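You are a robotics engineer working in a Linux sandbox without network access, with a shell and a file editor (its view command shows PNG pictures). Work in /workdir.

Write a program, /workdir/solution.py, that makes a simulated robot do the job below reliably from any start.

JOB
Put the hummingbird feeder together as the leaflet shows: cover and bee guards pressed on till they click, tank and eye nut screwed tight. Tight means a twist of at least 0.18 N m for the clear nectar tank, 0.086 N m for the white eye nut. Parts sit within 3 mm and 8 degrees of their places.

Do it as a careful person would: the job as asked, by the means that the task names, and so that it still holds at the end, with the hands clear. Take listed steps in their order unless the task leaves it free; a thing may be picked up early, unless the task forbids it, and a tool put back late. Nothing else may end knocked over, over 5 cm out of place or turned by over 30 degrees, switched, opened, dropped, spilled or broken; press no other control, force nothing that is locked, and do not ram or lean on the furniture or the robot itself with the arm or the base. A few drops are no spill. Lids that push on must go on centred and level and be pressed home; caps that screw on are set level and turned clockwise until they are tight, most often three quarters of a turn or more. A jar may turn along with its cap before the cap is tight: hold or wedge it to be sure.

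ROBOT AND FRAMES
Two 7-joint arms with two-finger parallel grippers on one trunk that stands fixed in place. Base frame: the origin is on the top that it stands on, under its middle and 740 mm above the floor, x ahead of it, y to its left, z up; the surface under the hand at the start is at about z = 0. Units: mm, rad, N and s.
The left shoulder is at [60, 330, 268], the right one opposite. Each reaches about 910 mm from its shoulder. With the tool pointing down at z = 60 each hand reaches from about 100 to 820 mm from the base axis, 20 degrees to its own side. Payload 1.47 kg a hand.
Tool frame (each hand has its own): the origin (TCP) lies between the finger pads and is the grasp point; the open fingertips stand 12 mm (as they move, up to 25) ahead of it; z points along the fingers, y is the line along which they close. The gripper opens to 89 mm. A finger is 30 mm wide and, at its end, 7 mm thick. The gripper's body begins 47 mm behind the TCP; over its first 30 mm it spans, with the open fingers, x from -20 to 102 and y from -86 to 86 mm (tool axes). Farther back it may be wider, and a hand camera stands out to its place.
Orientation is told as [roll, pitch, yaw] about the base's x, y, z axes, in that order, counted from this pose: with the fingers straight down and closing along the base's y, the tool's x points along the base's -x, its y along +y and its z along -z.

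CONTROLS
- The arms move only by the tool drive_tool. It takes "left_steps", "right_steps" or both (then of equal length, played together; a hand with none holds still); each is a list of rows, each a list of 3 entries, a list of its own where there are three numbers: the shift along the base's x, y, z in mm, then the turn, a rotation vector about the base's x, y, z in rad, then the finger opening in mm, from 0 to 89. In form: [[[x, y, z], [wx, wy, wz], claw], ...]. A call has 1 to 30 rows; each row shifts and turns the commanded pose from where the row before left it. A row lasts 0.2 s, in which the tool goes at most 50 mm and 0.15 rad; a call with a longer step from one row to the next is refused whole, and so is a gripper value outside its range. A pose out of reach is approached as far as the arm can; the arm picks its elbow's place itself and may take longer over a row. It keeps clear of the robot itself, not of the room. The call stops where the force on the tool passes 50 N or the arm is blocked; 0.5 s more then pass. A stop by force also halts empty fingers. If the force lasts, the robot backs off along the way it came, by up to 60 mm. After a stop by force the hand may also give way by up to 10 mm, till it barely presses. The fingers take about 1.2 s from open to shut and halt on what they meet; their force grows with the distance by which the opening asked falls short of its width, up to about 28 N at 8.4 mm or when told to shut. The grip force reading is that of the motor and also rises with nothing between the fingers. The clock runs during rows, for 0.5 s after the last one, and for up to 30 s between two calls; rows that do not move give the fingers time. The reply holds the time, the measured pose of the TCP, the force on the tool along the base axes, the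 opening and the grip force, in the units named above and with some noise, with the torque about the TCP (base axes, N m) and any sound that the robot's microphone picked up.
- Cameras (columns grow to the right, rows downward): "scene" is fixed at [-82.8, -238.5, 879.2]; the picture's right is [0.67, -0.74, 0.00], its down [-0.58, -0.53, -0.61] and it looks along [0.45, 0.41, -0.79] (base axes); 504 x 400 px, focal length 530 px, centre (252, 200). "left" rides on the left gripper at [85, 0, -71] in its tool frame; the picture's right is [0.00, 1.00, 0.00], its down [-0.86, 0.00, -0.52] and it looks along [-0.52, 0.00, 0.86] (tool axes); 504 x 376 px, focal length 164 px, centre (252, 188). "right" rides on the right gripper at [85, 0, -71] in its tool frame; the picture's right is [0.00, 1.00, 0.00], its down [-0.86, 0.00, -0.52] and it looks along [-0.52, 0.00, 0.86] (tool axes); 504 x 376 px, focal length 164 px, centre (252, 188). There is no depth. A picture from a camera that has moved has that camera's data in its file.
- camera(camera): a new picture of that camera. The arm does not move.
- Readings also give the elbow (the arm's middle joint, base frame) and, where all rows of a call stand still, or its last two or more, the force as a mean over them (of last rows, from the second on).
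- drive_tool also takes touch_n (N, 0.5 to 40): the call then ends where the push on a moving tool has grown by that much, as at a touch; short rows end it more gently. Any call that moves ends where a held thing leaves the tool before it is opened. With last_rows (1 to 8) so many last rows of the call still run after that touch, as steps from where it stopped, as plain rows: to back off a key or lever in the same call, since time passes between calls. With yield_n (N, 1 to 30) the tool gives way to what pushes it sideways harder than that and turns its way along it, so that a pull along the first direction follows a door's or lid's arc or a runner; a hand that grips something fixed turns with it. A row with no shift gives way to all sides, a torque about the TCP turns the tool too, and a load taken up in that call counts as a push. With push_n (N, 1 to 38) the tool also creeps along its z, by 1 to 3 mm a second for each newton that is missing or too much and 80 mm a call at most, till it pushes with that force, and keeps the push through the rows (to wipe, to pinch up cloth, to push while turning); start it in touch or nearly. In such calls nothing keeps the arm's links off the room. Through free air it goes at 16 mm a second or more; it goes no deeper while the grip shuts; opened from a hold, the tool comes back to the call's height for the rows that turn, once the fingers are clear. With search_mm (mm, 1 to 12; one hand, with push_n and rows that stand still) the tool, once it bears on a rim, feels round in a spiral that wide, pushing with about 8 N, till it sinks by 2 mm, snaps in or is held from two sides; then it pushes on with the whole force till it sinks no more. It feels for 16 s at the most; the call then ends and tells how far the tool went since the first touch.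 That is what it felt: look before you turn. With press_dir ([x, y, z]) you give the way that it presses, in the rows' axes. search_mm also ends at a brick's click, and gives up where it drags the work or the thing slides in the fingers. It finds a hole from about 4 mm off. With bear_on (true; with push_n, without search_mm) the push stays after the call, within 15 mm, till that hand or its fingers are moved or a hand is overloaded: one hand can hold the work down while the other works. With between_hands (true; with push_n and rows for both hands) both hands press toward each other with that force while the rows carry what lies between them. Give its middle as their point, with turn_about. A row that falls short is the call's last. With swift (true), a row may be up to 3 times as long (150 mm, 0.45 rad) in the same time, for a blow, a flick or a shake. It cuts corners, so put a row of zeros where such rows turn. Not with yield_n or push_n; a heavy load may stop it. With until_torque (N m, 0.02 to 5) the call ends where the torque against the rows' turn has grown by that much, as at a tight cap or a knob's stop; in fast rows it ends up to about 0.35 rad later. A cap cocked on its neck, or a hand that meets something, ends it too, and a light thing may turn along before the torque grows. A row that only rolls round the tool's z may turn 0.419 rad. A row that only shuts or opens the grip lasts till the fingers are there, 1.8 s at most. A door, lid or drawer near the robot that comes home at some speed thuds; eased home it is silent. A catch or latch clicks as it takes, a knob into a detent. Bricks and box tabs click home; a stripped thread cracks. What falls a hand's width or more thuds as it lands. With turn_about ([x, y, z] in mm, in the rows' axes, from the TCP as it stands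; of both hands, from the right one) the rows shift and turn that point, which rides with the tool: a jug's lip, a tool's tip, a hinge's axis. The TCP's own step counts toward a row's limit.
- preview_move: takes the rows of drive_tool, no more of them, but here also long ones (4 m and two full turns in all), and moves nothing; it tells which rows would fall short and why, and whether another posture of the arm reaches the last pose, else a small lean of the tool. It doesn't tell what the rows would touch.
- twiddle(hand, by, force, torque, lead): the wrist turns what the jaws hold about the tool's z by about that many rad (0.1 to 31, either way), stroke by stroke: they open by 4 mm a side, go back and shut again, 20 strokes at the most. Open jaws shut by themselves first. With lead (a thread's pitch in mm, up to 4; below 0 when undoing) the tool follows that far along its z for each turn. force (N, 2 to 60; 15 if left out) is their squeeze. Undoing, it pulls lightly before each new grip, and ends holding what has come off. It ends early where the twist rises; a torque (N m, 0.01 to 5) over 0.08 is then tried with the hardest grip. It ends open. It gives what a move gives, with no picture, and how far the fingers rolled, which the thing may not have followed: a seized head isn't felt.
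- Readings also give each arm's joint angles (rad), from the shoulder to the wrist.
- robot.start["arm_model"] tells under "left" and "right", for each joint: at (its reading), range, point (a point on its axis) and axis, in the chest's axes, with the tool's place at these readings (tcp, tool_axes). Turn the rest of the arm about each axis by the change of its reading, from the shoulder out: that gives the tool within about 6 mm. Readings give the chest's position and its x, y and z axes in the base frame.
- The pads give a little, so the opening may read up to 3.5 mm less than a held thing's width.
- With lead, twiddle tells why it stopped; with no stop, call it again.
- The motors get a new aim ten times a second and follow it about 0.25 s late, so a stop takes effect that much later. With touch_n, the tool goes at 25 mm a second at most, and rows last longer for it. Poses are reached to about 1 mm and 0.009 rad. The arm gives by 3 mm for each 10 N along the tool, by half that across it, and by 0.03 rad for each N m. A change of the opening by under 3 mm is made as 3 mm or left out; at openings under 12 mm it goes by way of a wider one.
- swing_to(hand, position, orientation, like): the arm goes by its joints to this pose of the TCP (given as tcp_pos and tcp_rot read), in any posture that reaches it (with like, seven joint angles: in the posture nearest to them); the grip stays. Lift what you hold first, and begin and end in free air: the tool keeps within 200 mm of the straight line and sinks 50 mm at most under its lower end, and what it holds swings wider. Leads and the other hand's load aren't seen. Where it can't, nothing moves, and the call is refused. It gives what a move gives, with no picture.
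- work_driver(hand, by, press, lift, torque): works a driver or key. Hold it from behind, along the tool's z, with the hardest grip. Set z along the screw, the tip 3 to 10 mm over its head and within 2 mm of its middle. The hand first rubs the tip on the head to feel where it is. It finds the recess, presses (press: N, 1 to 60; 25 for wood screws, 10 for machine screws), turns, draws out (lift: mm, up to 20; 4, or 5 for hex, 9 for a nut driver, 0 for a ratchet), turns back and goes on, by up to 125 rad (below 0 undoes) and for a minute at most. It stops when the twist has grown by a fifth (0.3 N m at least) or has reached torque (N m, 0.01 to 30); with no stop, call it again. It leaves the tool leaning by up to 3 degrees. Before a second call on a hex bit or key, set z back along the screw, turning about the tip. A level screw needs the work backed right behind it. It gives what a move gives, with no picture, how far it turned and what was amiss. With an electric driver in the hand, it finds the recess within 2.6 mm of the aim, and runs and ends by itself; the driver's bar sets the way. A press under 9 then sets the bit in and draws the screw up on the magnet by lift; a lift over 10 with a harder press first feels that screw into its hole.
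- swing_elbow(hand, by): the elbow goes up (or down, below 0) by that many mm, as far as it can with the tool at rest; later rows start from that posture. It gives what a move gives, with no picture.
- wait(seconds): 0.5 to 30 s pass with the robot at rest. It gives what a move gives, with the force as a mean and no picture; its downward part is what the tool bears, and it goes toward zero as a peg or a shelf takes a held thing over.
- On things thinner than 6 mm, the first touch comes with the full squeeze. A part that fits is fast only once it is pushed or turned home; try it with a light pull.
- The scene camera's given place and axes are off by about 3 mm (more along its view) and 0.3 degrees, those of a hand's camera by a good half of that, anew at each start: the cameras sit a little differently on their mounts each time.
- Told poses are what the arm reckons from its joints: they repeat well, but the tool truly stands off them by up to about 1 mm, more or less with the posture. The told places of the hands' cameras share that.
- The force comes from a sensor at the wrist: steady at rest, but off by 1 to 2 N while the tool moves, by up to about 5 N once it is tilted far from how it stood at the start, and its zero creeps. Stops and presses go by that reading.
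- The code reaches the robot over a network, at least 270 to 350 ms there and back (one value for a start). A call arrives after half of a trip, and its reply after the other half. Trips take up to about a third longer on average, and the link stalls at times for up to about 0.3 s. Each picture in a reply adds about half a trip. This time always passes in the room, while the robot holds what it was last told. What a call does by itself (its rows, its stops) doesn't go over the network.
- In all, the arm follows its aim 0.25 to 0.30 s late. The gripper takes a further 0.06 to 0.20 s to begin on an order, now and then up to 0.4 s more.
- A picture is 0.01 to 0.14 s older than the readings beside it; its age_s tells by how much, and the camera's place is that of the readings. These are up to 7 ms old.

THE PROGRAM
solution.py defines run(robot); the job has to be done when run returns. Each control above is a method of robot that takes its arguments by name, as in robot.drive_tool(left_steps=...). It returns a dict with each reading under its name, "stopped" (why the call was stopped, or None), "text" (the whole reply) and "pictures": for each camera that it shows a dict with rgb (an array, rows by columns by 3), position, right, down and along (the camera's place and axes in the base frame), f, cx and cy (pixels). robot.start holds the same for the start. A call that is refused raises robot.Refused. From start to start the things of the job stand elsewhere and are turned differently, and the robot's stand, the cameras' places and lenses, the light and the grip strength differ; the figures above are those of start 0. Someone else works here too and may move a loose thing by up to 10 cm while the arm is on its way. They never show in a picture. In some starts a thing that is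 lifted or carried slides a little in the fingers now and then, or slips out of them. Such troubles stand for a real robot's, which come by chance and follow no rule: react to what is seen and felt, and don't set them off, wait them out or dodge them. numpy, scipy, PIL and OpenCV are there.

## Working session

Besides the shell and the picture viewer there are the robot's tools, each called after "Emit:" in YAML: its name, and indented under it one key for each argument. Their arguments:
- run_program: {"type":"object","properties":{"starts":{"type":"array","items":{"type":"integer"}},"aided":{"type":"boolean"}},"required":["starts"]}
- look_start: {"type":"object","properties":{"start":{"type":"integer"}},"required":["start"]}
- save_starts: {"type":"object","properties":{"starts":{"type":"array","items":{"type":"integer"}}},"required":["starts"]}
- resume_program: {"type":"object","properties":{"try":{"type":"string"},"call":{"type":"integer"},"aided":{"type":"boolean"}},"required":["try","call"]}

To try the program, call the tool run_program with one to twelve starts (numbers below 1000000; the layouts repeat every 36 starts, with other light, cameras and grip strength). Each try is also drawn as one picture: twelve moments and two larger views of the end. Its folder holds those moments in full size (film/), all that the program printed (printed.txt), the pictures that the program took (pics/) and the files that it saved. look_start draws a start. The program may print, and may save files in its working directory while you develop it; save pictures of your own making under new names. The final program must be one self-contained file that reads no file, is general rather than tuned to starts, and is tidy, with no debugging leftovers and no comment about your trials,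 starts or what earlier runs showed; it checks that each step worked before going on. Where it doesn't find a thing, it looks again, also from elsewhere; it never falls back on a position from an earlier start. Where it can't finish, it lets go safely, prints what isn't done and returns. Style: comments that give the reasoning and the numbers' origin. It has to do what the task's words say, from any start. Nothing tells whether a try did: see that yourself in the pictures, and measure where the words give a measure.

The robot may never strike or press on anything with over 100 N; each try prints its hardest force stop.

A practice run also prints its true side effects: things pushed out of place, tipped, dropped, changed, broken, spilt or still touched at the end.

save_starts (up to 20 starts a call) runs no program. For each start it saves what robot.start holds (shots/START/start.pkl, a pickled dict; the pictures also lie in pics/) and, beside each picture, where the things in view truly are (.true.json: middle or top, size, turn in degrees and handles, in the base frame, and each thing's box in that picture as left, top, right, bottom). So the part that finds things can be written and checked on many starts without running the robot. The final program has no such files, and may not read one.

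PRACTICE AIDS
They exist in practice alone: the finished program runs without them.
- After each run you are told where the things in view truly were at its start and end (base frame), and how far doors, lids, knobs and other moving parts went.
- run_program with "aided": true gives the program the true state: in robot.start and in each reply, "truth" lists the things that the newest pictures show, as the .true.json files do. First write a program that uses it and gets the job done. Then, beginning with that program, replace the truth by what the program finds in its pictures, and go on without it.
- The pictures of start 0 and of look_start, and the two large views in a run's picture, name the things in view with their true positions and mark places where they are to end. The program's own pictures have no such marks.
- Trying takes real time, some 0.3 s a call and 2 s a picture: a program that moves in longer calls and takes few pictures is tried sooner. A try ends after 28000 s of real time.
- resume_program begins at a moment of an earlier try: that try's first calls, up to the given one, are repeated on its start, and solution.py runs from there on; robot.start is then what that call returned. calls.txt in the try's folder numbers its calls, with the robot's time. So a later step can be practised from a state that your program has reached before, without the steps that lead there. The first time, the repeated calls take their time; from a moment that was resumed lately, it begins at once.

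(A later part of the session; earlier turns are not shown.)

```bash
cd /workdir && cat src/30_robot.py src/50_rig.py src/70_move.py
```

```text
# ======================================================================================
# The shapes of the hand and the arm
# ======================================================================================

HANDS = ("left", "right")


def other(hand):
    return HANDS[1 - HANDS.index(hand)]


def tip_z(opening):
    """How far the fingertips stand ahead of the TCP: each swings on a 55 mm parallel link."""
    return 12 + math.sqrt(55 ** 2 - (35.5 - (89 - opening) / 2) ** 2) - 42


# Boxes (x0, x1, y0, y1, z0, z1) measured with the other hand's camera. In the tool frame: the
# palm, the body, the wrist, the cable box, the camera and its stalk.
HAND_BOXES = np.array([(-27, 31, -51, 51, -80, -47), (-37, 37, -51, 51, -150, -80),
                       (-42, 42, -42, 42, -290, -150), (-60, -30, -18, 18, -122, -78),
                       (72, 108, -15, 15, -98, -62), (30, 80, -8, 8, -128, -82)], float)
# From a pad's face and tip: the tip, the pad and the two parts of the linkage.
FINGER_BOXES = np.array([(-15, 15, 0, 7, -10, 0), (-15, 15, 0, 13, -44, -10),
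                         (-15, 15, 0, 28, -56, -40), (-9, 9, 0, 51, -100, -52)], float)


def finger_boxes(opening, shut_to=None):
    """The boxes of both fingers; with shut_to, all that they sweep while they shut that far."""
    inner = opening if shut_to is None else shut_to
    tips = [tip_z(o) for o in np.linspace(inner, opening, 4)]
    one = FINGER_BOXES + (0, 0, inner / 2, opening / 2, min(tips), max(tips))
    return np.r_[one, one[:, [0, 1, 3, 2, 4, 5]] * (1, 1, -1, -1, 1, 1)]


def hand_boxes(opening, shut_to=None):
    return np.r_[finger_boxes(opening, shut_to), HAND_BOXES]


def box_corners(boxes):
    return np.concatenate([boxes[:, c] for c in itertools.product((0, 1), (2, 3), (4, 5))])


def box_distances(boxes, points):
    """The distance of each point (columns) from each box (rows); below 0 inside it."""
    p, b = points.T.astype(np.float32), boxes.astype(np.float32)[..., None]
    x, y, z = (np.maximum(b[:, 2 * k] - p[k], p[k] - b[:, 2 * k + 1]) for k in range(3))
    inside = np.minimum(np.maximum(np.maximum(x, y), z), 0)
    return np.sqrt(np.maximum(x, 0) ** 2 + np.maximum(y, 0) ** 2 + np.maximum(z, 0) ** 2) + inside


def segment_distances(a, b, points):
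    t = np.clip((points - a) @ (b - a) / max(float((b - a) @ (b - a)), 1e-9), 0, 1)
    return np.linalg.norm(points - a - t[:, None] * (b - a), axis=1)


def about_y(a):
    c, s, o = np.cos(a), np.sin(a), np.zeros_like(a)
    return np.stack([c, o, s, o, o + 1, o, -s, o, c], -1).reshape(np.shape(a) + (3, 3))


def about_z(a):
    c, s, o = np.cos(a), np.sin(a), np.zeros_like(a)
    return np.stack([c, -s, o, s, c, o, o, o, o + 1], -1).reshape(np.shape(a) + (3, 3))


class Arm:
    """The kinematics of one arm. With all joints at 0 it points straight up; joints 1, 3, 5
    and 7 then turn about z and the others about y. The links are those of arm_model."""

    UPPER = np.array([52.5, 0, 293.0])      # shoulder to elbow
    FORE = np.array([-77.5, 0, 342.5])      # elbow to wrist
    HAND = np.array([-76.0, 0, 246.8])      # wrist to TCP

    def __init__(self, start, hand):
        model = start["arm_model"][hand]
        self.shoulder = np.array(start["chest position"]) + model["point"][0]
        self.limits = np.array(model["range"])
        mirror = np.sign(model["axis"][0][2])       # the left arm's joints count the other way
        self.signs = np.array([mirror, 1, mirror, 1, mirror, 1, mirror])
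        self.side = np.sign(self.shoulder[1])

    def frames(self, q):
        """The elbow, the wrist and the tool's pose at the joint readings q."""
        q = np.asarray(q, float) * self.signs
        R3 = about_z(q[0]) @ about_y(q[1]) @ about_z(q[2])
        R4 = R3 @ about_y(q[3])
        R6 = R4 @ about_z(q[4]) @ about_y(q[5])
        elbow = self.shoulder + R3 @ self.UPPER
        wrist = elbow + R4 @ self.FORE
        return elbow, wrist, pose(wrist + R6 @ self.HAND, R6 @ about_z(q[6] + PI))

    def column(self):
        """The foot, the plugs behind it and the column as capsules (end, end, radius)."""
        foot = self.shoulder * (1, 1, 0)
        return [(foot - 30 * EZ, foot - 29 * EZ, 75.0), (foot + (-90, 0, 35), foot + 35 * EZ, 35.0),
                (foot, self.shoulder, 52.0)]

    def capsules(self, q):
        """The moving links as capsules, from the shoulder to the hand's body."""
        elbow, wrist, T = self.frames(q)
        axis = level(q[0] * self.signs[0] + PI / 2)
        flange = apply(T, (0, 0, -self.HAND[2]))
        return [(self.shoulder - 55 * axis, self.shoulder + 55 * axis, 58.0),
                (self.shoulder, elbow, 75.0), (elbow, wrist, 70.0), (wrist, flange, 58.0),
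                (flange, apply(T, (0, 0, -80)), 50.0)]

    def postures(self, T):
        """All postures that reach T, the last joint taken in steps of 3 degrees.

        That joint fixes the wrist's place, its distance fixes the elbow's bend, and the forearm
        must be square to the sixth axis. Gives joint readings, elbows and wrists."""
        q7 = np.tile(np.arange(self.limits[6, 0], self.limits[6, 1], 3 * DEG), 2)
        branch = np.repeat([1.0, -1.0], len(q7) // 2)
        R6 = T[:3, :3] @ about_z(-q7 - PI)
        wrist = T[:3, 3] - R6 @ self.HAND
        d = wrist - self.shoulder
        span = np.linalg.norm(d, axis=1)
        d /= span[:, None]
        a, b = norm(self.UPPER), norm(self.FORE)
        bend = (span ** 2 - a * a - b * b) / (2 * a * b)
        q4 = (math.atan2(*self.UPPER[::2]) - math.atan2(*self.FORE[::2])
              + np.arccos(np.clip(bend, -1, 1)))
        in_plane = self.UPPER + about_y(q4) @ self.FORE
        lean = np.arctan2(in_plane[:, 0], in_plane[:, 2])
        y6 = R6[:, :, 1]
        along = (d * y6).sum(1)
        e1 = y6 - along[:, None] * d
        size = np.maximum(np.linalg.norm(e1, axis=1), 1e-9)
        e1 /= size[:, None]
        k = -along / size / np.tan(q4 - lean)
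        ok = (np.abs(bend) < 1) & (np.abs(k) < 1)
        u = k[:, None] * e1 + (branch * np.sqrt(np.maximum(1 - k * k, 0)))[:, None] * np.cross(d, e1)
        y3, z3 = np.cross(d, u), np.cos(lean)[:, None] * d - np.sin(lean)[:, None] * u
        y3, z3, R6, q4, q7, wrist = (x[ok] for x in (y3, z3, R6, q4, q7, wrist))
        R3 = np.stack([np.cross(y3, z3), y3, z3], 2)
        rest = np.swapaxes(R3 @ about_y(q4), 1, 2) @ R6
        q = np.stack([np.arctan2(z3[:, 1], z3[:, 0]), np.arccos(np.clip(z3[:, 2], -1, 1)),
                      np.arctan2(R3[:, 2, 1], -R3[:, 2, 0]), q4,
                      np.arctan2(-rest[:, 0, 1], rest[:, 1, 1]),
                      np.arctan2(-rest[:, 2, 0], rest[:, 2, 2]), q7], 1)
        twin = q * (1, -1, 1, 1, 1, 1, 1) + (PI, 0, PI, 0, 0, 0, 0)      # the shoulder's other way
        q = np.r_[q, twin]
        q[:, [0, 2]] = wrap(q[:, [0, 2]])
        q *= self.signs
        ok = ((q > self.limits[:, 0] + 0.01) & (q < self.limits[:, 1] - 0.01)).all(1)
        elbow = self.shoulder + R3 @ self.UPPER
        return q[ok], np.r_[elbow, elbow][ok], np.r_[wrist, wrist][ok]

    def swivel(self, elbow, wrist):
        """How far the elbow is swung out of the upright plane through shoulder and wrist."""
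        d, v = wrist - self.shoulder, elbow - self.shoulder
        side = np.cross(d, EZ)
        up = np.cross(side, d) / np.linalg.norm(d, axis=-1, keepdims=True)
        return np.abs(np.arctan2((v * side).sum(-1), (v * up).sum(-1)))

    def posture(self, T):
        """The elbow-up posture that reaches T with room left in all joints, or None.

        The arm moves its joints as little as it can, so it stays in this family of postures,
        in which its links are well above the hand."""
        q, elbow, wrist = self.postures(T)
        swivel = self.swivel(elbow, wrist)
        ok = ((swivel < 15 * DEG) & (np.abs(q[:, 2]) < PI / 2) & (q[:, 3] > 0.75) & (q[:, 3] < 3.06)
              & (np.abs(q[:, 4]) < 1.5) & (np.abs(q[:, 6]) < 2.9))
        return q[ok][swivel[ok].argmin()] if ok.any() else None

    def polar(self, T, q=None):
        """T as seen from the shoulder: azimuth, radius, height, roll (0: the camera outward) and
        lean (2). The roll is wound as the last joint is in posture q."""
        p = T[:3, 3] - self.shoulder
        R = rot(-EZ * heading(p)) @ T[:3, :3]
        lean = align(-EZ, R[:, 2])
        wound = 0.0 if q is None else -self.signs[6] * q[6]
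        roll = wound + wrap(heading(rot(-lean) @ R[:, 0]) - wound)
        return np.array([heading(p), norm(p[:2]), T[2, 3], roll, lean[0], lean[1]])

    def pose_at(self, azimuth, radius, z, roll=0.0, lean_x=0.0, lean_y=0.0):
        return pose(self.shoulder * (1, 1, 0) + radius * level(azimuth) + z * EZ,
                    rot(EZ * azimuth) @ rot((lean_x, lean_y, 0)) @ down(roll + PI))


# The stand of the overhead camera between the arms, as capsules.
MAST = [(np.array([-5.0, 0, 0]), np.array([-25.0, 0, 90]), 55.0),
        (np.array([-60.0, 0, 100]), np.array([-110.0, 0, 750]), 35.0)]


# ======================================================================================
# The robot's controls
# ======================================================================================

ROW_MM, ROW_RAD, ROWS = 48.0, 0.145, 30      # just under drive_tool's limits


class Rig:
    """Sends calls to the robot and keeps the newest readings."""

    def __init__(self, robot):
        self.robot, self.reply = robot, dict(robot.start)
        self.arms = {hand: Arm(robot.start, hand) for hand in HANDS}
        self.mounts = {hand: np.zeros(6) for hand in HANDS}
        self.asked = {hand: float(robot.start[hand + "_opening"]) for hand in HANDS}
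        self.sounds = []

    def call(self, control, **arguments):
        self.reply.update(getattr(self.robot, control)(**arguments))
        self.sounds += re.findall(r"heard: (.*)", self.reply["text"])
        return self.reply

    def read(self, hand, name):
        return np.array(self.reply[hand + "_" + name], float)

    def tool(self, hand):
        return pose(self.read(hand, "tcp_pos"),
                    Rotation.from_euler("xyz", self.read(hand, "tcp_rot")).as_matrix() @ DOWN)

    def joints(self, hand):
        return self.read(hand, "joint angles")

    def opening(self, hand):
        return float(self.read(hand, "opening"))

    def shapes(self):
        """The whole robot as capsules."""
        return MAST + [c for hand, arm in self.arms.items()
                       for c in arm.column() + arm.capsules(self.joints(hand))]

    def picture(self, hand):
        shot = self.call("camera", camera=hand)["pictures"][hand]
        return Picture(shot, self.shapes(), self.tool(hand), self.opening(hand), self.mounts[hand])

    def rows(self, hand, poses, mm=ROW_MM, rad=ROW_RAD, start=None):
        """The rows that lead through the poses, from start or else from the measured pose."""
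        out, at = [], self.tool(hand) if start is None else start
        for T in poses:
            shift, turn = T[:3, 3] - at[:3, 3], rotvec(T[:3, :3] @ at[:3, :3].T)
            n = max(1, math.ceil(norm(shift) / mm), math.ceil(norm(turn) / rad))
            out += [[(shift / n).tolist(), (turn / n).tolist(), self.asked[hand]]] * n
            at = T
        return out

    def slide(self, hand, by, count):
        return [[(np.asarray(by, float) / count).tolist(), [0, 0, 0], self.asked[hand]] for _ in range(count)]

    def still(self, hand, count):
        return self.slide(hand, (0, 0, 0), count)

    def in_reach(self, hand, rows):
        try:
            return "fall short" not in self.call("preview_move", **{hand + "_steps": rows})["text"]
        except self.robot.Refused:
            return False

    def play(self, hand, rows, **options):
        """Runs rows; gives the reason if they were stopped."""
        for first in range(0, len(rows), ROWS):
            stopped = self.call("drive_tool", **{hand + "_steps": rows[first:first + ROWS]},
                                **options)["stopped"]
            if stopped:
                return stopped
        return None

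    def drive(self, hand, poses, mm=ROW_MM, rad=ROW_RAD, **options):
        return self.play(hand, self.rows(hand, poses, mm, rad), **options)

    def stand(self, hand, count, **options):
        return self.play(hand, self.still(hand, count), **options)

    def fingers(self, hand, opening):
        self.asked[hand] = float(np.clip(opening, 0, 89))
        self.stand(hand, 1)

    def settle_at(self, hand, T, within=0.45):
        """A move ends up to 1 mm off, by chance; it is repeated till it ends nearer."""
        for _ in range(4):
            at = self.tool(hand)
            off = (at - T)[:3, 3]
            if norm(off[:2]) < within and abs(off[2]) < 1.2 and norm(rotvec(inv(T) @ at)) < 0.015:
                return
            self.drive(hand, [T])

    def twist(self, hand):
        """The torque about the vertical on the resting tool; one reading is good to 0.01 N m."""
        return float(np.mean([self.call("wait", seconds=0.5)[hand + "_ft_torque"][2] for _ in range(2)]))


# ======================================================================================
# Moving about
# ======================================================================================

class Trouble(Exception):
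    """A step has not worked. It may be tried again after a new look."""


class Load:
    """A part in a hand. G: the tool's pose in the part's frame."""

    def __init__(self, hand, kind, G, width):
        self.hand, self.kind, self.G, self.width = hand, kind, G, width
        self.slid = False


HIGH = 350.0        # a tool at this height clears the leaflet (265 mm) and the finished feeder


class Mover:
    """Takes the hands from place to place, one at a time while the other waits aside."""

    def __init__(self, robot):
        self.rig, self.scene = Rig(robot), Scene()
        self.load = None            # the Load while a part is held
        self.aside = set()

    def room(self, hand, without=None):
        return Room(self.rig, hand, [t for t in self.scene.things if t is not without], self.scene.leaflet)

    def state(self, hand):
        """The opening that the fingers have or are going to, and the hand's load."""
        load = self.load if self.load is not None and self.load.hand == hand else None
        return max(self.rig.asked[hand], self.rig.opening(hand)), load

    def holds(self):
        """The pads give, so the opening may read 3.5 mm less than the part is wide."""
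        return self.rig.opening(self.load.hand) > max(self.load.width - 5, 1.2)

    def move(self, hand, poses, **options):
        """A drive that has to arrive."""
        stopped = self.rig.drive(hand, poses, **options)
        self.check_arrival(hand, poses[-1], stopped)

    def check_arrival(self, hand, goal, stopped):
        if self.state(hand)[1] is not None and not self.holds():
            raise Trouble(f"the {self.load.kind.name} has slipped out")
        if not stopped and 3 < norm((goal - self.rig.tool(hand))[:3, 3]) < 20:
            stopped = self.rig.drive(hand, [goal])      # the arm was sprung by a push when it set out
        off = inv(goal) @ self.rig.tool(hand)
        if stopped or norm(off[:3, 3]) > 4 or norm(rotvec(off)) > 0.06:
            raise Trouble(f"the {hand} hand did not arrive ({stopped or 'out of reach'})")

    def rise(self, hand, z):
        T = self.rig.tool(hand)
        if T[2, 3] < z - 2:
            self.rig.drive(hand, [shifted(T, (z - T[2, 3]) * EZ)])

    def elbow_up(self, hand):
        """Brings the arm into the postures that the planning counts on."""
        rig, arm = self.rig, self.rig.arms[hand]

        def is_up():
            q = rig.joints(hand)
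            return arm.swivel(*arm.frames(q)[:2]) < 24 * DEG and max(abs(q[2]), abs(q[4])) < 1.7

        if is_up():
            return
        rig.call("swing_elbow", hand=hand, by=400)
        if not is_up():
            # A swing by the joints may sink by 50 mm and stray by 200 mm, so it is made high up.
            self.rise(hand, HIGH + 60)
            T = arm.pose_at(0, 380, HIGH + 60)
            try:
                rig.call("swing_to", hand=hand, position=T[:3, 3].tolist(), like=arm.posture(T).tolist(),
                         orientation=Rotation.from_matrix(T[:3, :3] @ DOWN).as_euler("xyz").tolist())
            except rig.robot.Refused:
                pass

    def get_ready(self):
        """Lifts both hands and turns their last joints away from the ends of their range."""
        for hand in HANDS:
            self.rise(hand, HIGH)
            arm = self.rig.arms[hand]
            at = arm.polar(self.rig.tool(hand), self.rig.joints(hand))
            self.rig.drive(hand, [arm.pose_at(*at[:3], np.clip(at[3], -1.8, 1.8))])
            self.elbow_up(hand)

    def step_aside(self, hand):
        """Parks a hand high up, as far from the other arm as the railing allows."""
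        if hand in self.aside:
            return
        arm = self.rig.arms[hand]
        for radius, azimuth in itertools.product((400, 330, 170), (60, 85, 110, 135, 30)):
            T = arm.pose_at(arm.side * azimuth * DEG, radius, HIGH)
            if self.room(hand).allows(T, *self.state(hand)) and self.follow_route(hand, T):
                self.aside.add(hand)
                return

    def visit(self, hand, goal, opening=None):
        """Takes a hand to a pose, where its fingers get that opening; False if there is no way."""
        self.step_aside(other(hand))
        self.aside.discard(hand)
        return self.follow_route(hand, goal, opening)

    def travel(self, hand, goal):
        if not self.visit(hand, goal):
            raise Trouble(f"there is no free way for the {hand} hand")

    def follow_route(self, hand, goal, opening=None):
        """Takes the first free way that the robot's own preview passes; False if there is none."""
        rig = self.rig
        routes = self.room(hand).routes(rig.tool(hand), rig.joints(hand), goal, *self.state(hand))
        for legs in itertools.islice(routes, 6):
            legs = [leg[1:] or leg for leg in legs]
            rows = rig.rows(hand, [T for leg in legs for T in leg[::-3][::-1]], np.inf, np.inf)
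            if len(rows) > 1 and not rig.in_reach(hand, rows):
                continue
            rows, at = [], None
            for leg in legs:        # a still row at each corner keeps the arm from cutting it
                rows += rig.still(hand, int(at is not None)) + rig.rows(hand, leg, start=at)
                at = leg[-1]
            if opening not in (None, rig.asked[hand]):
                rig.asked[hand] = opening
                rows += rig.still(hand, 1)
            self.check_arrival(hand, goal, rig.play(hand, rows))
            if goal[2, 3] > 100:
                self.elbow_up(hand)
            return True
        return False
```

```bash
cd /workdir && cat src/60_plan.py src/75_look.py
```

```text
# ======================================================================================
# Planning: what is in the way, how to get past it and how to take hold of a part
# ======================================================================================

FAR = 40.0          # gaps wider than this are not worked out
RAILING = 240.0     # the railing and its posts stand about 260 mm behind the leaflet's foot
# The leaflet stands like a tent; this is its front and back.
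TENT = Kind("leaflet", "paper", LEAFLET.solids + [box(150, 215, -210, 210, 0, 262)], 1, (0, 0, 0), [])


class Room:
    """All that one hand, its load and its arm have to keep clear of while the other is parked."""

    def __init__(self, rig, hand, things, leaflet):
        self.arm, self.leaflet = rig.arms[hand], leaflet
        self.things = list(things) + ([] if leaflet is None else [Thing(TENT, leaflet)])
        self.middles = np.array([t.middle for t in self.things]).reshape(-1, 3)
        self.radii = np.array([t.kind.radius for t in self.things])
        # The robot keeps a wider berth round the parked arm, as preview_move shows.
        own, parked = self.arm, rig.arms[other(hand)]
        capsules = (MAST + own.column() + [(own.shoulder, own.shoulder, 85.0)]
                    + [(a, b, radius + 10) for a, b, radius in parked.column()]
                    + [(parked.shoulder, parked.shoulder + 250 * EZ, 120.0)])
        self.balls = np.array([np.r_[p, radius] for a, b, radius in capsules
                               for p in np.linspace(a, b, 2 + int(norm(b - a) / 30))])

    def behind(self, points):
        """How far the points are from the railing."""
        return np.inf if self.leaflet is None else RAILING - apply(inv(self.leaflet), points)[..., 0]

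    def robot_gap(self, X, boxes):
        return float((box_distances(boxes, apply(inv(X), self.balls[:, :3])) - self.balls[:, 3]).min())

    def gap(self, X, boxes):
        """The distance between boxes at pose X and the things, the railing or the robot."""
        to_local = inv(X)
        gap = min(FAR, np.min(self.behind(apply(X, box_corners(boxes)))), self.robot_gap(X, boxes))
        near = box_distances(boxes, apply(to_local, self.middles)) < self.radii + FAR
        for k in np.nonzero(near.any(0))[0]:
            thing = self.things[k]
            cloud = apply(to_local @ thing.X, thing.kind.cloud)
            # The leaflet is measured less well than the parts, and its points lie farther apart.
            gap = min(gap, box_distances(boxes[near[:, k]], cloud).min() - 10 * (thing.kind is TENT))
        return float(gap)

    def hand_gap(self, T, opening, shut_to=None):
        """As gap, for the hand. Its body is known less exactly than its fingers, by 4 mm."""
        boxes = hand_boxes(opening, shut_to)
        boxes[-len(HAND_BOXES):] += (-4, 4) * 3
        return self.gap(T, boxes) if lowest(T, boxes) > 0.5 else -1.0

    def arm_clear(self, q):
        for k, (a, b, radius) in enumerate(self.arm.capsules(q)[1:4]):
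            if min(a[2], b[2], np.min(self.behind(np.array([a, b])))) < radius + 5:
                return False
            if k and (segment_distances(a, b, self.balls[:, :3]) - self.balls[:, 3]).min() < radius + 5:
                return False
            for n in np.nonzero(segment_distances(a, b, self.middles) < self.radii + radius + 10)[0]:
                thing = self.things[n]
                if segment_distances(a, b, apply(thing.X, thing.kind.cloud)).min() < radius + 10:
                    return False
        return True

    def posture(self, T):
        q = self.arm.posture(T)
        return q if q is not None and self.arm_clear(q) else None

    def laden_gap(self, T, opening, load):
        """As hand_gap, for a hand with what it holds (load may be None)."""
        gap = self.hand_gap(T, opening)
        if load is None:
            return gap
        X = T @ inv(load.G)
        return min(gap, self.gap(X, load.kind.box), apply(X, load.kind.hull)[:, 2].min() + 2)

    def allows(self, T, opening, load=None):
        return (self.posture(T) is not None and self.laden_gap(T, opening, load) > 12
                and self.robot_gap(T, hand_boxes(opening)) > 30)

    def routes(self, start, q, goal, opening, load=None):
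        """Free ways from start (in posture q) to goal, the lowest first: up, over and down.

        The way over is an arc about the shoulder, so it neither crosses the arm's foot nor winds
        up the last joint. Each way is a list of legs, each leg a list of poses."""
        arm, end = self.arm, self.posture(goal)
        if end is None:
            return

        def margins(T):     # the ends may lie closer to things than the way between them
            return np.array([min(14, self.laden_gap(T, opening, load) - 1.5),
                             min(25, self.robot_gap(T, hand_boxes(opening)) - 1.5)])

        def legs(corners, least):
            out = []
            for a, b in zip(corners, corners[1:]):
                d = b - a
                n = math.ceil(max(norm(d[:3] * (max(a[1], b[1]), 1, 1)) / 35,
                                  (abs(d[0] + d[3]) + norm(d[4:])) / 0.14) - 1e-6)
                poses = [arm.pose_at(*v) for v in np.linspace(a, b, n + 1)]
                if (any((margins(T) < least - 1.5).any() for T in poses[1:])
                        or any(self.posture(T) is None for T in poses[:0:-2])):
                    return None
                out += [poses] * (n > 0)
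            return out

        def climb(T, posture, z):
            """Straight up, or else first back along the fingers or away from the shoulder."""
            at = arm.polar(T, posture)
            for via in [arm.polar(backed(T, by), posture) for by in (0, 70, 150)] + [at + (0, 90, 15, 0, 0, 0)]:
                top = np.r_[via[:2], max(z, via[2]), via[3:]]
                way = legs([at, via, top], margins(T))
                if way is not None:
                    return top, way
            return None, None

        if norm((start - goal)[:3, 3]) < 130:
            way = legs([arm.polar(start, q), arm.polar(goal, end)], np.minimum(margins(start), margins(goal)))
            if way is not None:
                yield way or [[goal]]
        for z in max(start[2, 3], goal[2, 3]) + np.array([0, 25, 50, 80, 120, 170, 230, 300]):
            (a, first), (b, last) = climb(start, q, z), climb(goal, end, z)
            if first is None or last is None:
                continue
            detours = [[np.r_[p[0], radius, z, p[3], 0, 0] for p in (a, b)] for radius in (480, 340, 170)]
            ways = (legs([a] + detour + [b], np.array([14, 25])) for detour in [[]] + detours)
            for way in itertools.islice((w for w in ways if w is not None), 2):
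                yield first + way + [leg[::-1] for leg in last[::-1]] or [[goal]]


def lowest(T, boxes):
    return float((box_corners(boxes) @ T[2, :3]).min() + T[2, 3])


def backed(T, by):
    """The tool's pose T drawn back along its fingers."""
    return shifted(T, -by * T[:3, 2])


def open_for(width):
    """The opening that leaves 6 mm on each side of a part."""
    return min(89.0, width + 12)


class Grasps:
    """All ways to hold one kind of part: each grip, from each side in steps of 7.5 degrees, at
    several places on the pads. G is the tool's pose in the part's frame."""

    made = {}

    @classmethod
    def of(cls, kind):
        if kind not in cls.made:
            cls.made[kind] = cls(kind)
        return cls.made[kind]

    def __init__(self, kind):
        self.kind, self.checked = kind, {}
        rows = []
        ways = itertools.product(kind.grips, (1, -1), np.arange(48) * PI / 24)
        for (middle, axis, width, reach, cost), sign, angle in ways:
            y = sign * unit(axis)
            z = rot(y * angle) @ (-EZ if abs(y[2]) < 0.5 else EX)
            R = np.c_[np.cross(y, z), y, z]
            # The pad covers the grip by 4 mm at least; its middle, back from the tip, holds best.
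            edge = 11 + reach
            for across, depth in itertools.product((0, -5, 5, -9, 9, -edge, edge),
                                                   (4 - reach, 5, 7, 10, 15)):
                G = pose(np.array(middle) - R @ (across, 0, tip_z(width) - depth), R)
                rows.append((G, width, cost + (across / 12) ** 2 + 0.12 * max(0, 10 - depth)
                             + 0.004 * depth))
        self.G, self.width, self.cost = (np.array(x) for x in zip(*rows))
        self.tips = np.array([tip_z(w) for w in self.width])

    def fits(self, k):
        if k not in self.checked:
            self.checked[k] = clasps(self.kind, self.G[k], self.width[k])
        return self.checked[k]


def clasps(kind, G, width):
    """Whether nothing but the pads' faces touches the part when the hand holds it at G."""
    gaps = box_distances(hand_boxes(open_for(width), width + 3), apply(inv(G), kind.cloud)).min(1)
    return gaps.min() > 0.6


def lean_of(T):
    """The angle between the fingers and straight down."""
    return np.arccos(np.clip(-T[..., 2, 2], -1, 1))


MAX_LEAN = 58 * DEG     # beyond it the wrist comes down to the table


class Seat:
    """A place in the feeder. entry: the height over it at which the part comes free.
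    lean: how far the hand may lean there. screwed: the part is turned about the tool's axis."""

    def __init__(self, kind, X, entry, lean=25 * DEG, screwed=False, twins=True):
        self.X, self.entry, self.lean, self.screwed = X, entry, lean, screwed
        self.poses = [X @ S for S in (kind.spins(24) if twins else [np.eye(4)])]

    def bound(self, grasps):
        """For each grasp, the least that it can cost here."""
        lean = lean_of(grasps.G)
        usable = lean < self.lean
        if self.screwed:
            usable = (lean < DEG) & (np.linalg.norm(grasps.G[:, :2, 3], axis=1) < 0.1)
        return np.where(usable, (lean / (20 * DEG)) ** 2, np.inf)

    def options(self, G, width):
        """(Cost beyond the bound, the part's pose) for a hand that holds the part at G."""
        return [(0.0, X) for X in self.poses]


class Spot:
    """A place on the table, where the part is to lie with direction d pointing down."""

    entry, screwed = 12.0, False

    def __init__(self, kind, d, xy):
        self.kind, self.xy = kind, xy
        self.lie = kind.lie_of(kind.lying(d, 0, xy))[0]
        self.downs = np.array([S[:3, :3] @ d for S in kind.spins(24)])

    def lean(self, G):
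        """How far a hand that holds the part at G has to lean for it to lie so."""
        return math.acos(min(1.0, (self.downs @ G[:3, 2]).max()))

    def bound(self, grasps):
        lean = np.arccos(np.clip((grasps.G[:, :3, 2] @ self.downs.T).max(1), -1, 1))
        return (np.minimum(lean, MAX_LEAN) / (50 * DEG)) ** 2 + np.maximum(lean - MAX_LEAN, 0) * 2

    def options(self, G, width):
        """Where the hand can't turn a small part all the way, it lets go where the part will
        topple the rest, and a little over the table if the fingers would reach it first."""
        kind, small = self.kind, self.kind.radius < 35
        lie = self.downs[(self.downs @ G[:3, 2]).argmax()]
        lean, axis = angle_between(lie, G[:3, 2]), unit(np.cross(lie, G[:3, 2]))
        boxes, least = hand_boxes(open_for(width), width), max(0.0, lean - MAX_LEAN)
        best = (np.inf, None, None)
        for short in np.arange(least, min(lean, 75 * DEG) + 1e-6, 6 * DEG):
            d, beyond = (rot(axis * a) @ lie for a in (short, short + 12 * DEG))
            if short > 0 and not (small and kind.falls_to(beyond) == self.lie):
                break
            drop = max(0.0, 2.0 - lowest(kind.lying(d, 0, self.xy) @ G, boxes))
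            cost = 2 * (short - least) + 0.25 * drop
            if drop <= (12 if small else 0) and cost < best[0]:
                best = (cost, d, drop)
        cost, d, drop = best
        return [] if d is None else [(cost, shifted(kind.lying(d, k * PI / 12, self.xy), drop * EZ))
                                     for k in range(24)]


class Plan:
    """With which hand and grasp a part is taken (tool pose: pick) and where it is let go."""

    def __init__(self, cost, hand, G, width, pick, rest, goal):
        self.cost, self.hand, self.G, self.width = cost, hand, G, width
        self.pick, self.rest, self.goal = pick, rest, goal


class Planner:
    """Searches the grasps of one part with one hand, from the most promising on.
    least: the narrowest gap that the fingers may leave to other things."""

    def __init__(self, room, hand, kind, least=1.0):
        self.room, self.hand, self.kind, self.arm, self.least = room, hand, kind, room.arm, least
        self.reached, self.checks = {}, 0

    def arm_cost(self, poses):
        """The cost of the postures for poses, kept for others within a few mm and degrees."""
        key = np.round(np.array(poses)[:, :3, 1:] * (15, 15, 1 / 25)).astype(int).tobytes()
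        if key not in self.reached:
            cost = 0.0
            for T in poses:
                q = self.room.posture(T)
                if q is None:
                    cost = np.inf
                    break
                # Near a joint's end, stretched, or with a straight wrist, it moves less surely.
                cost = max(cost, 0.1 * (q[6] / 2.9) ** 2 + 0.8 * (q[6] / 2.9) ** 10
                           + 4 * max(0, q[3] - 2.9) + 2 * max(0, 1.1 - q[3])
                           + 2 * abs(q[4]) * max(0, 0.5 - abs(q[5])))
            self.reached[key] = cost
        return self.reached[key]

    def hand_cost(self, poses, width):
        self.checks += 1
        cost = 0.0
        for T in poses:
            gap = self.room.hand_gap(T, open_for(width), width)
            if gap < self.least:
                return np.inf
            # Up to 35 mm from its own foot, the robot may refuse a pose.
            cost = max(cost, 0.12 * (4 - gap), 0.04 * (35 - self.room.robot_gap(T, hand_boxes(open_for(width)))))
        return cost

    def best_rest(self, goal, G, width, below=np.inf, like=None):
        """The cheapest pose in which to leave the part at the goal: (cost, pose). It costs a
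        little to differ from the pose like."""
        ranked = []
        for k, (cost, X) in enumerate(goal.options(G, width)):
            T = X @ G
            cost += self.arm_cost([T, shifted(T, (goal.entry + 45) * EZ)])
            if like is not None:
                cost += 0.5 * norm(rotvec(inv(like) @ X)) + 0.01 * norm((X - like)[:3, 3])
            if goal.screwed:        # wound up for a long first stroke
                cost += 0.3 * abs(self.arm.polar(T)[3] - 2.2)
            elif isinstance(goal, Spot) and self.kind.fold == 1:
                # Left crosswise, it can be taken again with the hand either way round.
                cost += 0.3 * abs(math.cos(self.arm.polar(T)[3]))
            ranked.append((cost, k, X))
        best = (below, None)
        for cost, _, X in sorted(ranked):
            if cost >= best[0]:
                break
            cost += self.hand_cost([X @ G, shifted(X @ G, goal.entry * EZ)], width)
            if cost < best[0]:
                best = (cost, X)
        return best if best[1] is not None else (np.inf, None)

    def plan(self, X, goals, barred=()):
        """The cheapest plan from pose X to one of the goals (all of one type), or None.
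        barred: tool poses at which the part is not to be taken again."""
        grasps, best = Grasps.of(self.kind), None
        picks = np.array([X @ S for S in self.kind.spins(24)])[:, None] @ grasps.G
        up = picks[..., 2, :]
        tips = (up[..., 3] + up[..., 2] * grasps.tips - 15 * np.abs(up[..., 0])
                - (grasps.width / 2 + 13) * np.abs(up[..., 1]))
        lean = lean_of(picks)
        bounds = np.where((lean < MAX_LEAN) & (tips > 1.4),
                          (lean / (50 * DEG)) ** 2 + 0.15 * np.maximum(0, 2.5 - tips), np.inf)
        fixed = grasps.cost + goals[0].bound(grasps)
        total = fixed + bounds.min(0)
        for k in np.argsort(total):
            below = np.inf if best is None else best.cost - 0.03
            if total[k] >= below or self.checks > (3000 if best is None else 600):
                break
            G, width = grasps.G[k], grasps.width[k]
            ranked = sorted((bounds[v, k] + self.arm_cost([T, backed(T, 70)]), v)
                            for v, T in enumerate(picks[:, k]) if bounds[v, k] < np.inf)
            if fixed[k] + ranked[0][0] >= below or not grasps.fits(k):
                continue
            cost, pick = below - fixed[k], None
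            for least, v in ranked:
                T = picks[v, k]
                if least < cost and all(norm(rotvec(inv(B) @ T)) > 0.3 or norm((B - T)[:3, 3]) > 20 for B in barred):
                    total_cost = least + self.hand_cost([T, shifted(T, 20 * EZ)], width)
                    if total_cost < cost:
                        cost, pick = total_cost, T
            if pick is None:
                continue
            for goal in goals:
                below = np.inf if best is None else best.cost
                more, rest = self.best_rest(goal, G, width, below - fixed[k] - cost)
                if rest is not None:
                    best = Plan(fixed[k] + cost + more, self.hand, G, width, pick, rest, goal)
        return best


# ======================================================================================
# Looking
# ======================================================================================

# Azimuth from the shoulder (degrees, toward the arm's own side), radius and outward lean. The
# upright views cover the table up to the arm's foot, the leaning ones all that it can reach.
SURVEY = ((55, 380, 0), (55, 540, 0.5), (5, 540, 0.5), (5, 380, 0), (-45, 380, 0), (-45, 540, 0.5))
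TABLE_MIDDLE = np.array([350.0, 0, 0])


class Watcher(Mover):
    """Takes the hand cameras to where they see what is needed."""

    def __init__(self, robot):
        super().__init__(robot)
        self.feeder = None          # the covered basin, once the cover is on
        self.calibrated = set()

    def picture(self, hand):
        picture = self.rig.picture(hand)
        load = self.state(hand)[1]
        if load is not None:
            picture.own.append((load.kind.mesh, picture.tool @ inv(load.G)))
        return picture

    def follow_load(self, pictures):
        """Sees whether the part has slid or pivoted between the pads, and follows it if so."""
        load, kind = self.load, self.load.kind
        views, X = [p.in_hand() for p in pictures[-2:]], inv(load.G)
        stays = fit(kind, X, views, (0.3, 0.3, 0.5, 0.01, 0.01, 0.01), (1.5,))[1]
        Y, found = fit(kind, X, views, (2, 0.3, 5, 0.01, 0.15, 0.02), (8, 5, 3, 2, 1.5))
        # Along the line of sight the fit is unsure, so only what moves in the picture counts.
        moved = np.linalg.norm(views[0].project(apply(Y, kind.cloud)) - views[0].project(apply(X, kind.cloud)), axis=1).mean()
        self.note("held", kind.name, apply(Y, kind.middle) - apply(X, kind.middle),
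                  rotvec(Y @ inv(X)) / DEG, "moved", moved, "found", stays, found)
        if moved > 3 and found > max(0.5, stays + 0.2):
            self.note("SLIP")
            load.G, load.slid = inv(Y), True
            for picture in pictures:
                picture.own[1] = (kind.mesh, picture.tool @ Y)

    def note(self, *words):
        pass

    def find_leaflet(self):
        rig, shots = self.rig, self.rig.robot.start["pictures"]
        pictures = [Picture(shots[h], rig.shapes(), rig.tool(h), rig.opening(h), rig.mounts[h]) for h in HANDS]
        self.scene.leaflet = find_leaflet(pictures + [Picture(shots["scene"], rig.shapes())])

    def survey(self, turn=0.0):
        """Looks the whole table over with both hands, then closer wherever a patch is in doubt."""
        scene, pictures = self.scene, []
        for hand in HANDS:
            arm = self.rig.arms[hand]
            for azimuth, radius, lean in SURVEY:
                for z, less in itertools.product((300, HIGH), (0, 70, 140)):
                    T = arm.pose_at(arm.side * azimuth * DEG + turn, radius - less, z, 0, 0, -lean)
                    if self.room(hand).allows(T, 89):
                        if self.visit(hand, T, 89.0):
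                            pictures.append(self.picture(hand))
                        break
        if scene.leaflet is None:
            scene.leaflet = find_leaflet(pictures)
        scene.chart_table(pictures)
        scene.update(pictures, TABLE_MIDDLE, 900)
        for colour, near in list(scene.hints):
            if any(kind.colour == colour for kind in scene.missing()):
                self.look_round(near)

    def viewpoints(self, hand, near, clear, like=None):
        """Pairs of tool poses from which the camera sees a place from two sides, the TCP at least
        `clear` away from it. The first is nearly over it. The second has it between the fingers,
        if possible with the tool turned like the pose given."""
        room, arm, (opening, load) = self.room(hand), self.rig.arms[hand], self.state(hand)
        opening = 89.0 if load is None else opening
        azimuth = heading(near - arm.shoulder)
        turns = [arm.pose_at(azimuth, 0, 0, roll, 0, lean)[:3, :3]
                 for lean in (0, -0.4, 0.4, -0.8, 0.8) for roll in (0, 1.5, -1.5, 2.6, -2.6)]
        ways = [] if like is None else [(more, like[:3, :3]) for more in (0, 25, 60)]
        for more, R in ways + list(itertools.product((0, 60, 130, 230), turns)):
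            T = backed(pose(near, R), clear + more)
            flat = rot(align(R[:, 2], -EZ)) @ R
            offsets = [(-85, 0), (-60, 60), (-60, -60), (0, 75), (0, -75)]
            if load is not None and load.kind.radius > 35:     # a wide load hides what is under it
                T, offsets = shifted(T, flat @ (-95, 0, 0)), [(0, 70), (0, -70)]
            if room.allows(T, opening, load):
                for x, y in offsets:
                    U = shifted(T, flat @ (x, y, 0))
                    if room.allows(U, opening, load):
                        yield U, T
                        break

    def look(self, hand, near, size, clear, like=None, past=()):
        """Two or more close pictures that show a place of that size; past: things that may hide it."""
        pictures, others = [], [t for t in self.scene.things if t not in past]
        opening = 89.0 if self.state(hand)[1] is None else None
        for pair in itertools.islice(self.viewpoints(hand, near, clear, like), 6):
            pictures += [self.picture(hand) for T in pair if self.visit(hand, T, opening)]
            if len(self.scene.views(near + 0.5 * size * PROBES, pictures, others)) > 1:
                if self.state(hand)[1] is not None:
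                    self.follow_load(pictures)
                return pictures
        raise Trouble(f"the {hand} hand can't get a view")

    def look_round(self, near):
        """Brings what is known round a place up to date, with whichever hand gets there."""
        clear = 240 if TANK in self.scene.missing() else 130      # it may stand there, 175 mm tall
        for hand in sorted(HANDS, key=lambda h: abs(norm(near - self.rig.arms[h].shoulder) - 520)):
            try:
                self.scene.update(self.look(hand, near * (1, 1, 0) + 10 * EZ, 20, clear), near, 220)
                return
            except Trouble:
                continue

    def inspect(self, hand, thing, like=None):
        """Measures a loose thing from close by; False if it is no longer there."""
        top = apply(thing.X, thing.kind.hull)[:, 2].max()
        clear = max(top - thing.middle[2] + 55, 1.3 * thing.kind.radius)
        pictures = self.look(hand, thing.middle, thing.kind.radius, clear, like, [thing])
        self.scene.update(pictures, thing.middle, 180, thing)
        return thing in self.scene.things

    def calibrate(self, hand, thing):
        """A camera sits up to 3 mm off its told place. That error turns with the hand while the
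        basin stays, so pictures from all round it tell the two apart."""
        arm, pictures = self.rig.arms[hand], []
        near = thing.middle
        top = max(apply(t.X, t.kind.hull)[:, 2].max() for t in self.feeder_parts() + [thing])
        for roll, back in ((-2.4, 0), (-1.2, 75), (0, 0), (1.2, 75), (2.4, 0)):
            for z in top + np.array([80, 130, 200]):
                T = pose((near[0], near[1], z), arm.pose_at(heading(near - arm.shoulder), 0, 0, roll)[:3, :3])
                T = T @ pose((-back, 0, 0))
                if self.room(hand).allows(T, 89):
                    if self.visit(hand, T, 89.0):
                        pictures.append(self.picture(hand))
                    break
        others = [t for t in self.scene.things if t is not thing]
        mount, X = self.rig.mounts[hand], upright(thing.X, COVER_SEAT * (thing.kind is BOWL))
        for reaches in ((8, 6, 4), (3, 2, 1.5)):
            X, found = fit(thing.kind, X, pictures, (5, 5, 0.3, 0.002, 0.002, 0.1), reaches, None, others, mount)
        self.note("mount", hand, mount * (1, 1, 1, 1000, 1000, 1000), found, len(pictures), X)
        if len(pictures) < 3 or found < 0.6:
            mount[:] = 0
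            raise Trouble(f"the {hand} camera could not be calibrated")
        self.calibrated.add(hand)

    def feeder_parts(self):
        return [t for t in self.scene.things if t.seat is not None or t is self.feeder]

    def set_feeder(self, X):
        self.feeder.X = X
        for thing in self.scene.things:
            if thing.seat is not None:
                thing.X = X @ thing.seat

    def landmark(self):
        """The part by which the feeder is found: the cover, till the hat hides it."""
        return next((t for t in self.feeder_parts() if t.kind is HAT), self.feeder)

    def measure_feeder(self, pictures):
        """Finds the feeder again, since pushing drags it. Gives whether it was found."""
        scene, parts, mark = self.scene, self.feeder_parts(), self.landmark()
        others = [t for t in scene.things if t is not mark and (t not in parts or mark is self.feeder)]
        spread = (4, 4, 1.0, 0.003, 0.003, 0.1) if mark is self.feeder else (4, 4, 2, 0.03, 0.03, 0.001)
        X, found = fit(mark.kind, mark.X, pictures, spread, others=others)
        self.note("feeder", mark.kind.name, X, found)
        if found < 0.65:
            near = mark.middle
            guesses = [turned(mark.X, a * EZ, near) for a in np.arange(-45, 45, 6 if mark.kind.fold else 90) * DEG * bool(mark.kind.fold)]
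            loose = [t for t in others if t not in parts]
            for _, Y in match(mark.kind, guesses, near, 120, scene.masks(mark.kind, near, pictures, loose))[:3]:
                shift = Y @ inv(mark.X)
                moved = [Thing(t.kind, shift @ t.X) for t in others if t in parts]
                Y, better = fit(mark.kind, Y, pictures, spread, others=loose + moved)
                if better > found:
                    X, found = Y, better
            self.note("feeder again", X, found)
        if found < 0.5:
            return False
        if mark is self.feeder:
            self.set_feeder(upright(X, COVER_SEAT))
        else:       # what matters then is the stem, which the hat's hub is round
            hub = (0, 0, 30)
            self.set_feeder(shifted(self.feeder.X, (apply(X, hub) - apply(mark.X, hub)) * (1, 1, 0)))
        for t in parts:
            if t.kind is TANK and mark is self.feeder:
                Y, found = fit(TANK, t.X, pictures, (1, 1, 1, 0.02, 0.02, 0.001), (3, 2, 1.5), others=[u for u in parts if u is not t])
                self.note("stem", apply(Y, (0, 0, 170)) - apply(t.X, (0, 0, 170)), found)
        return True
```

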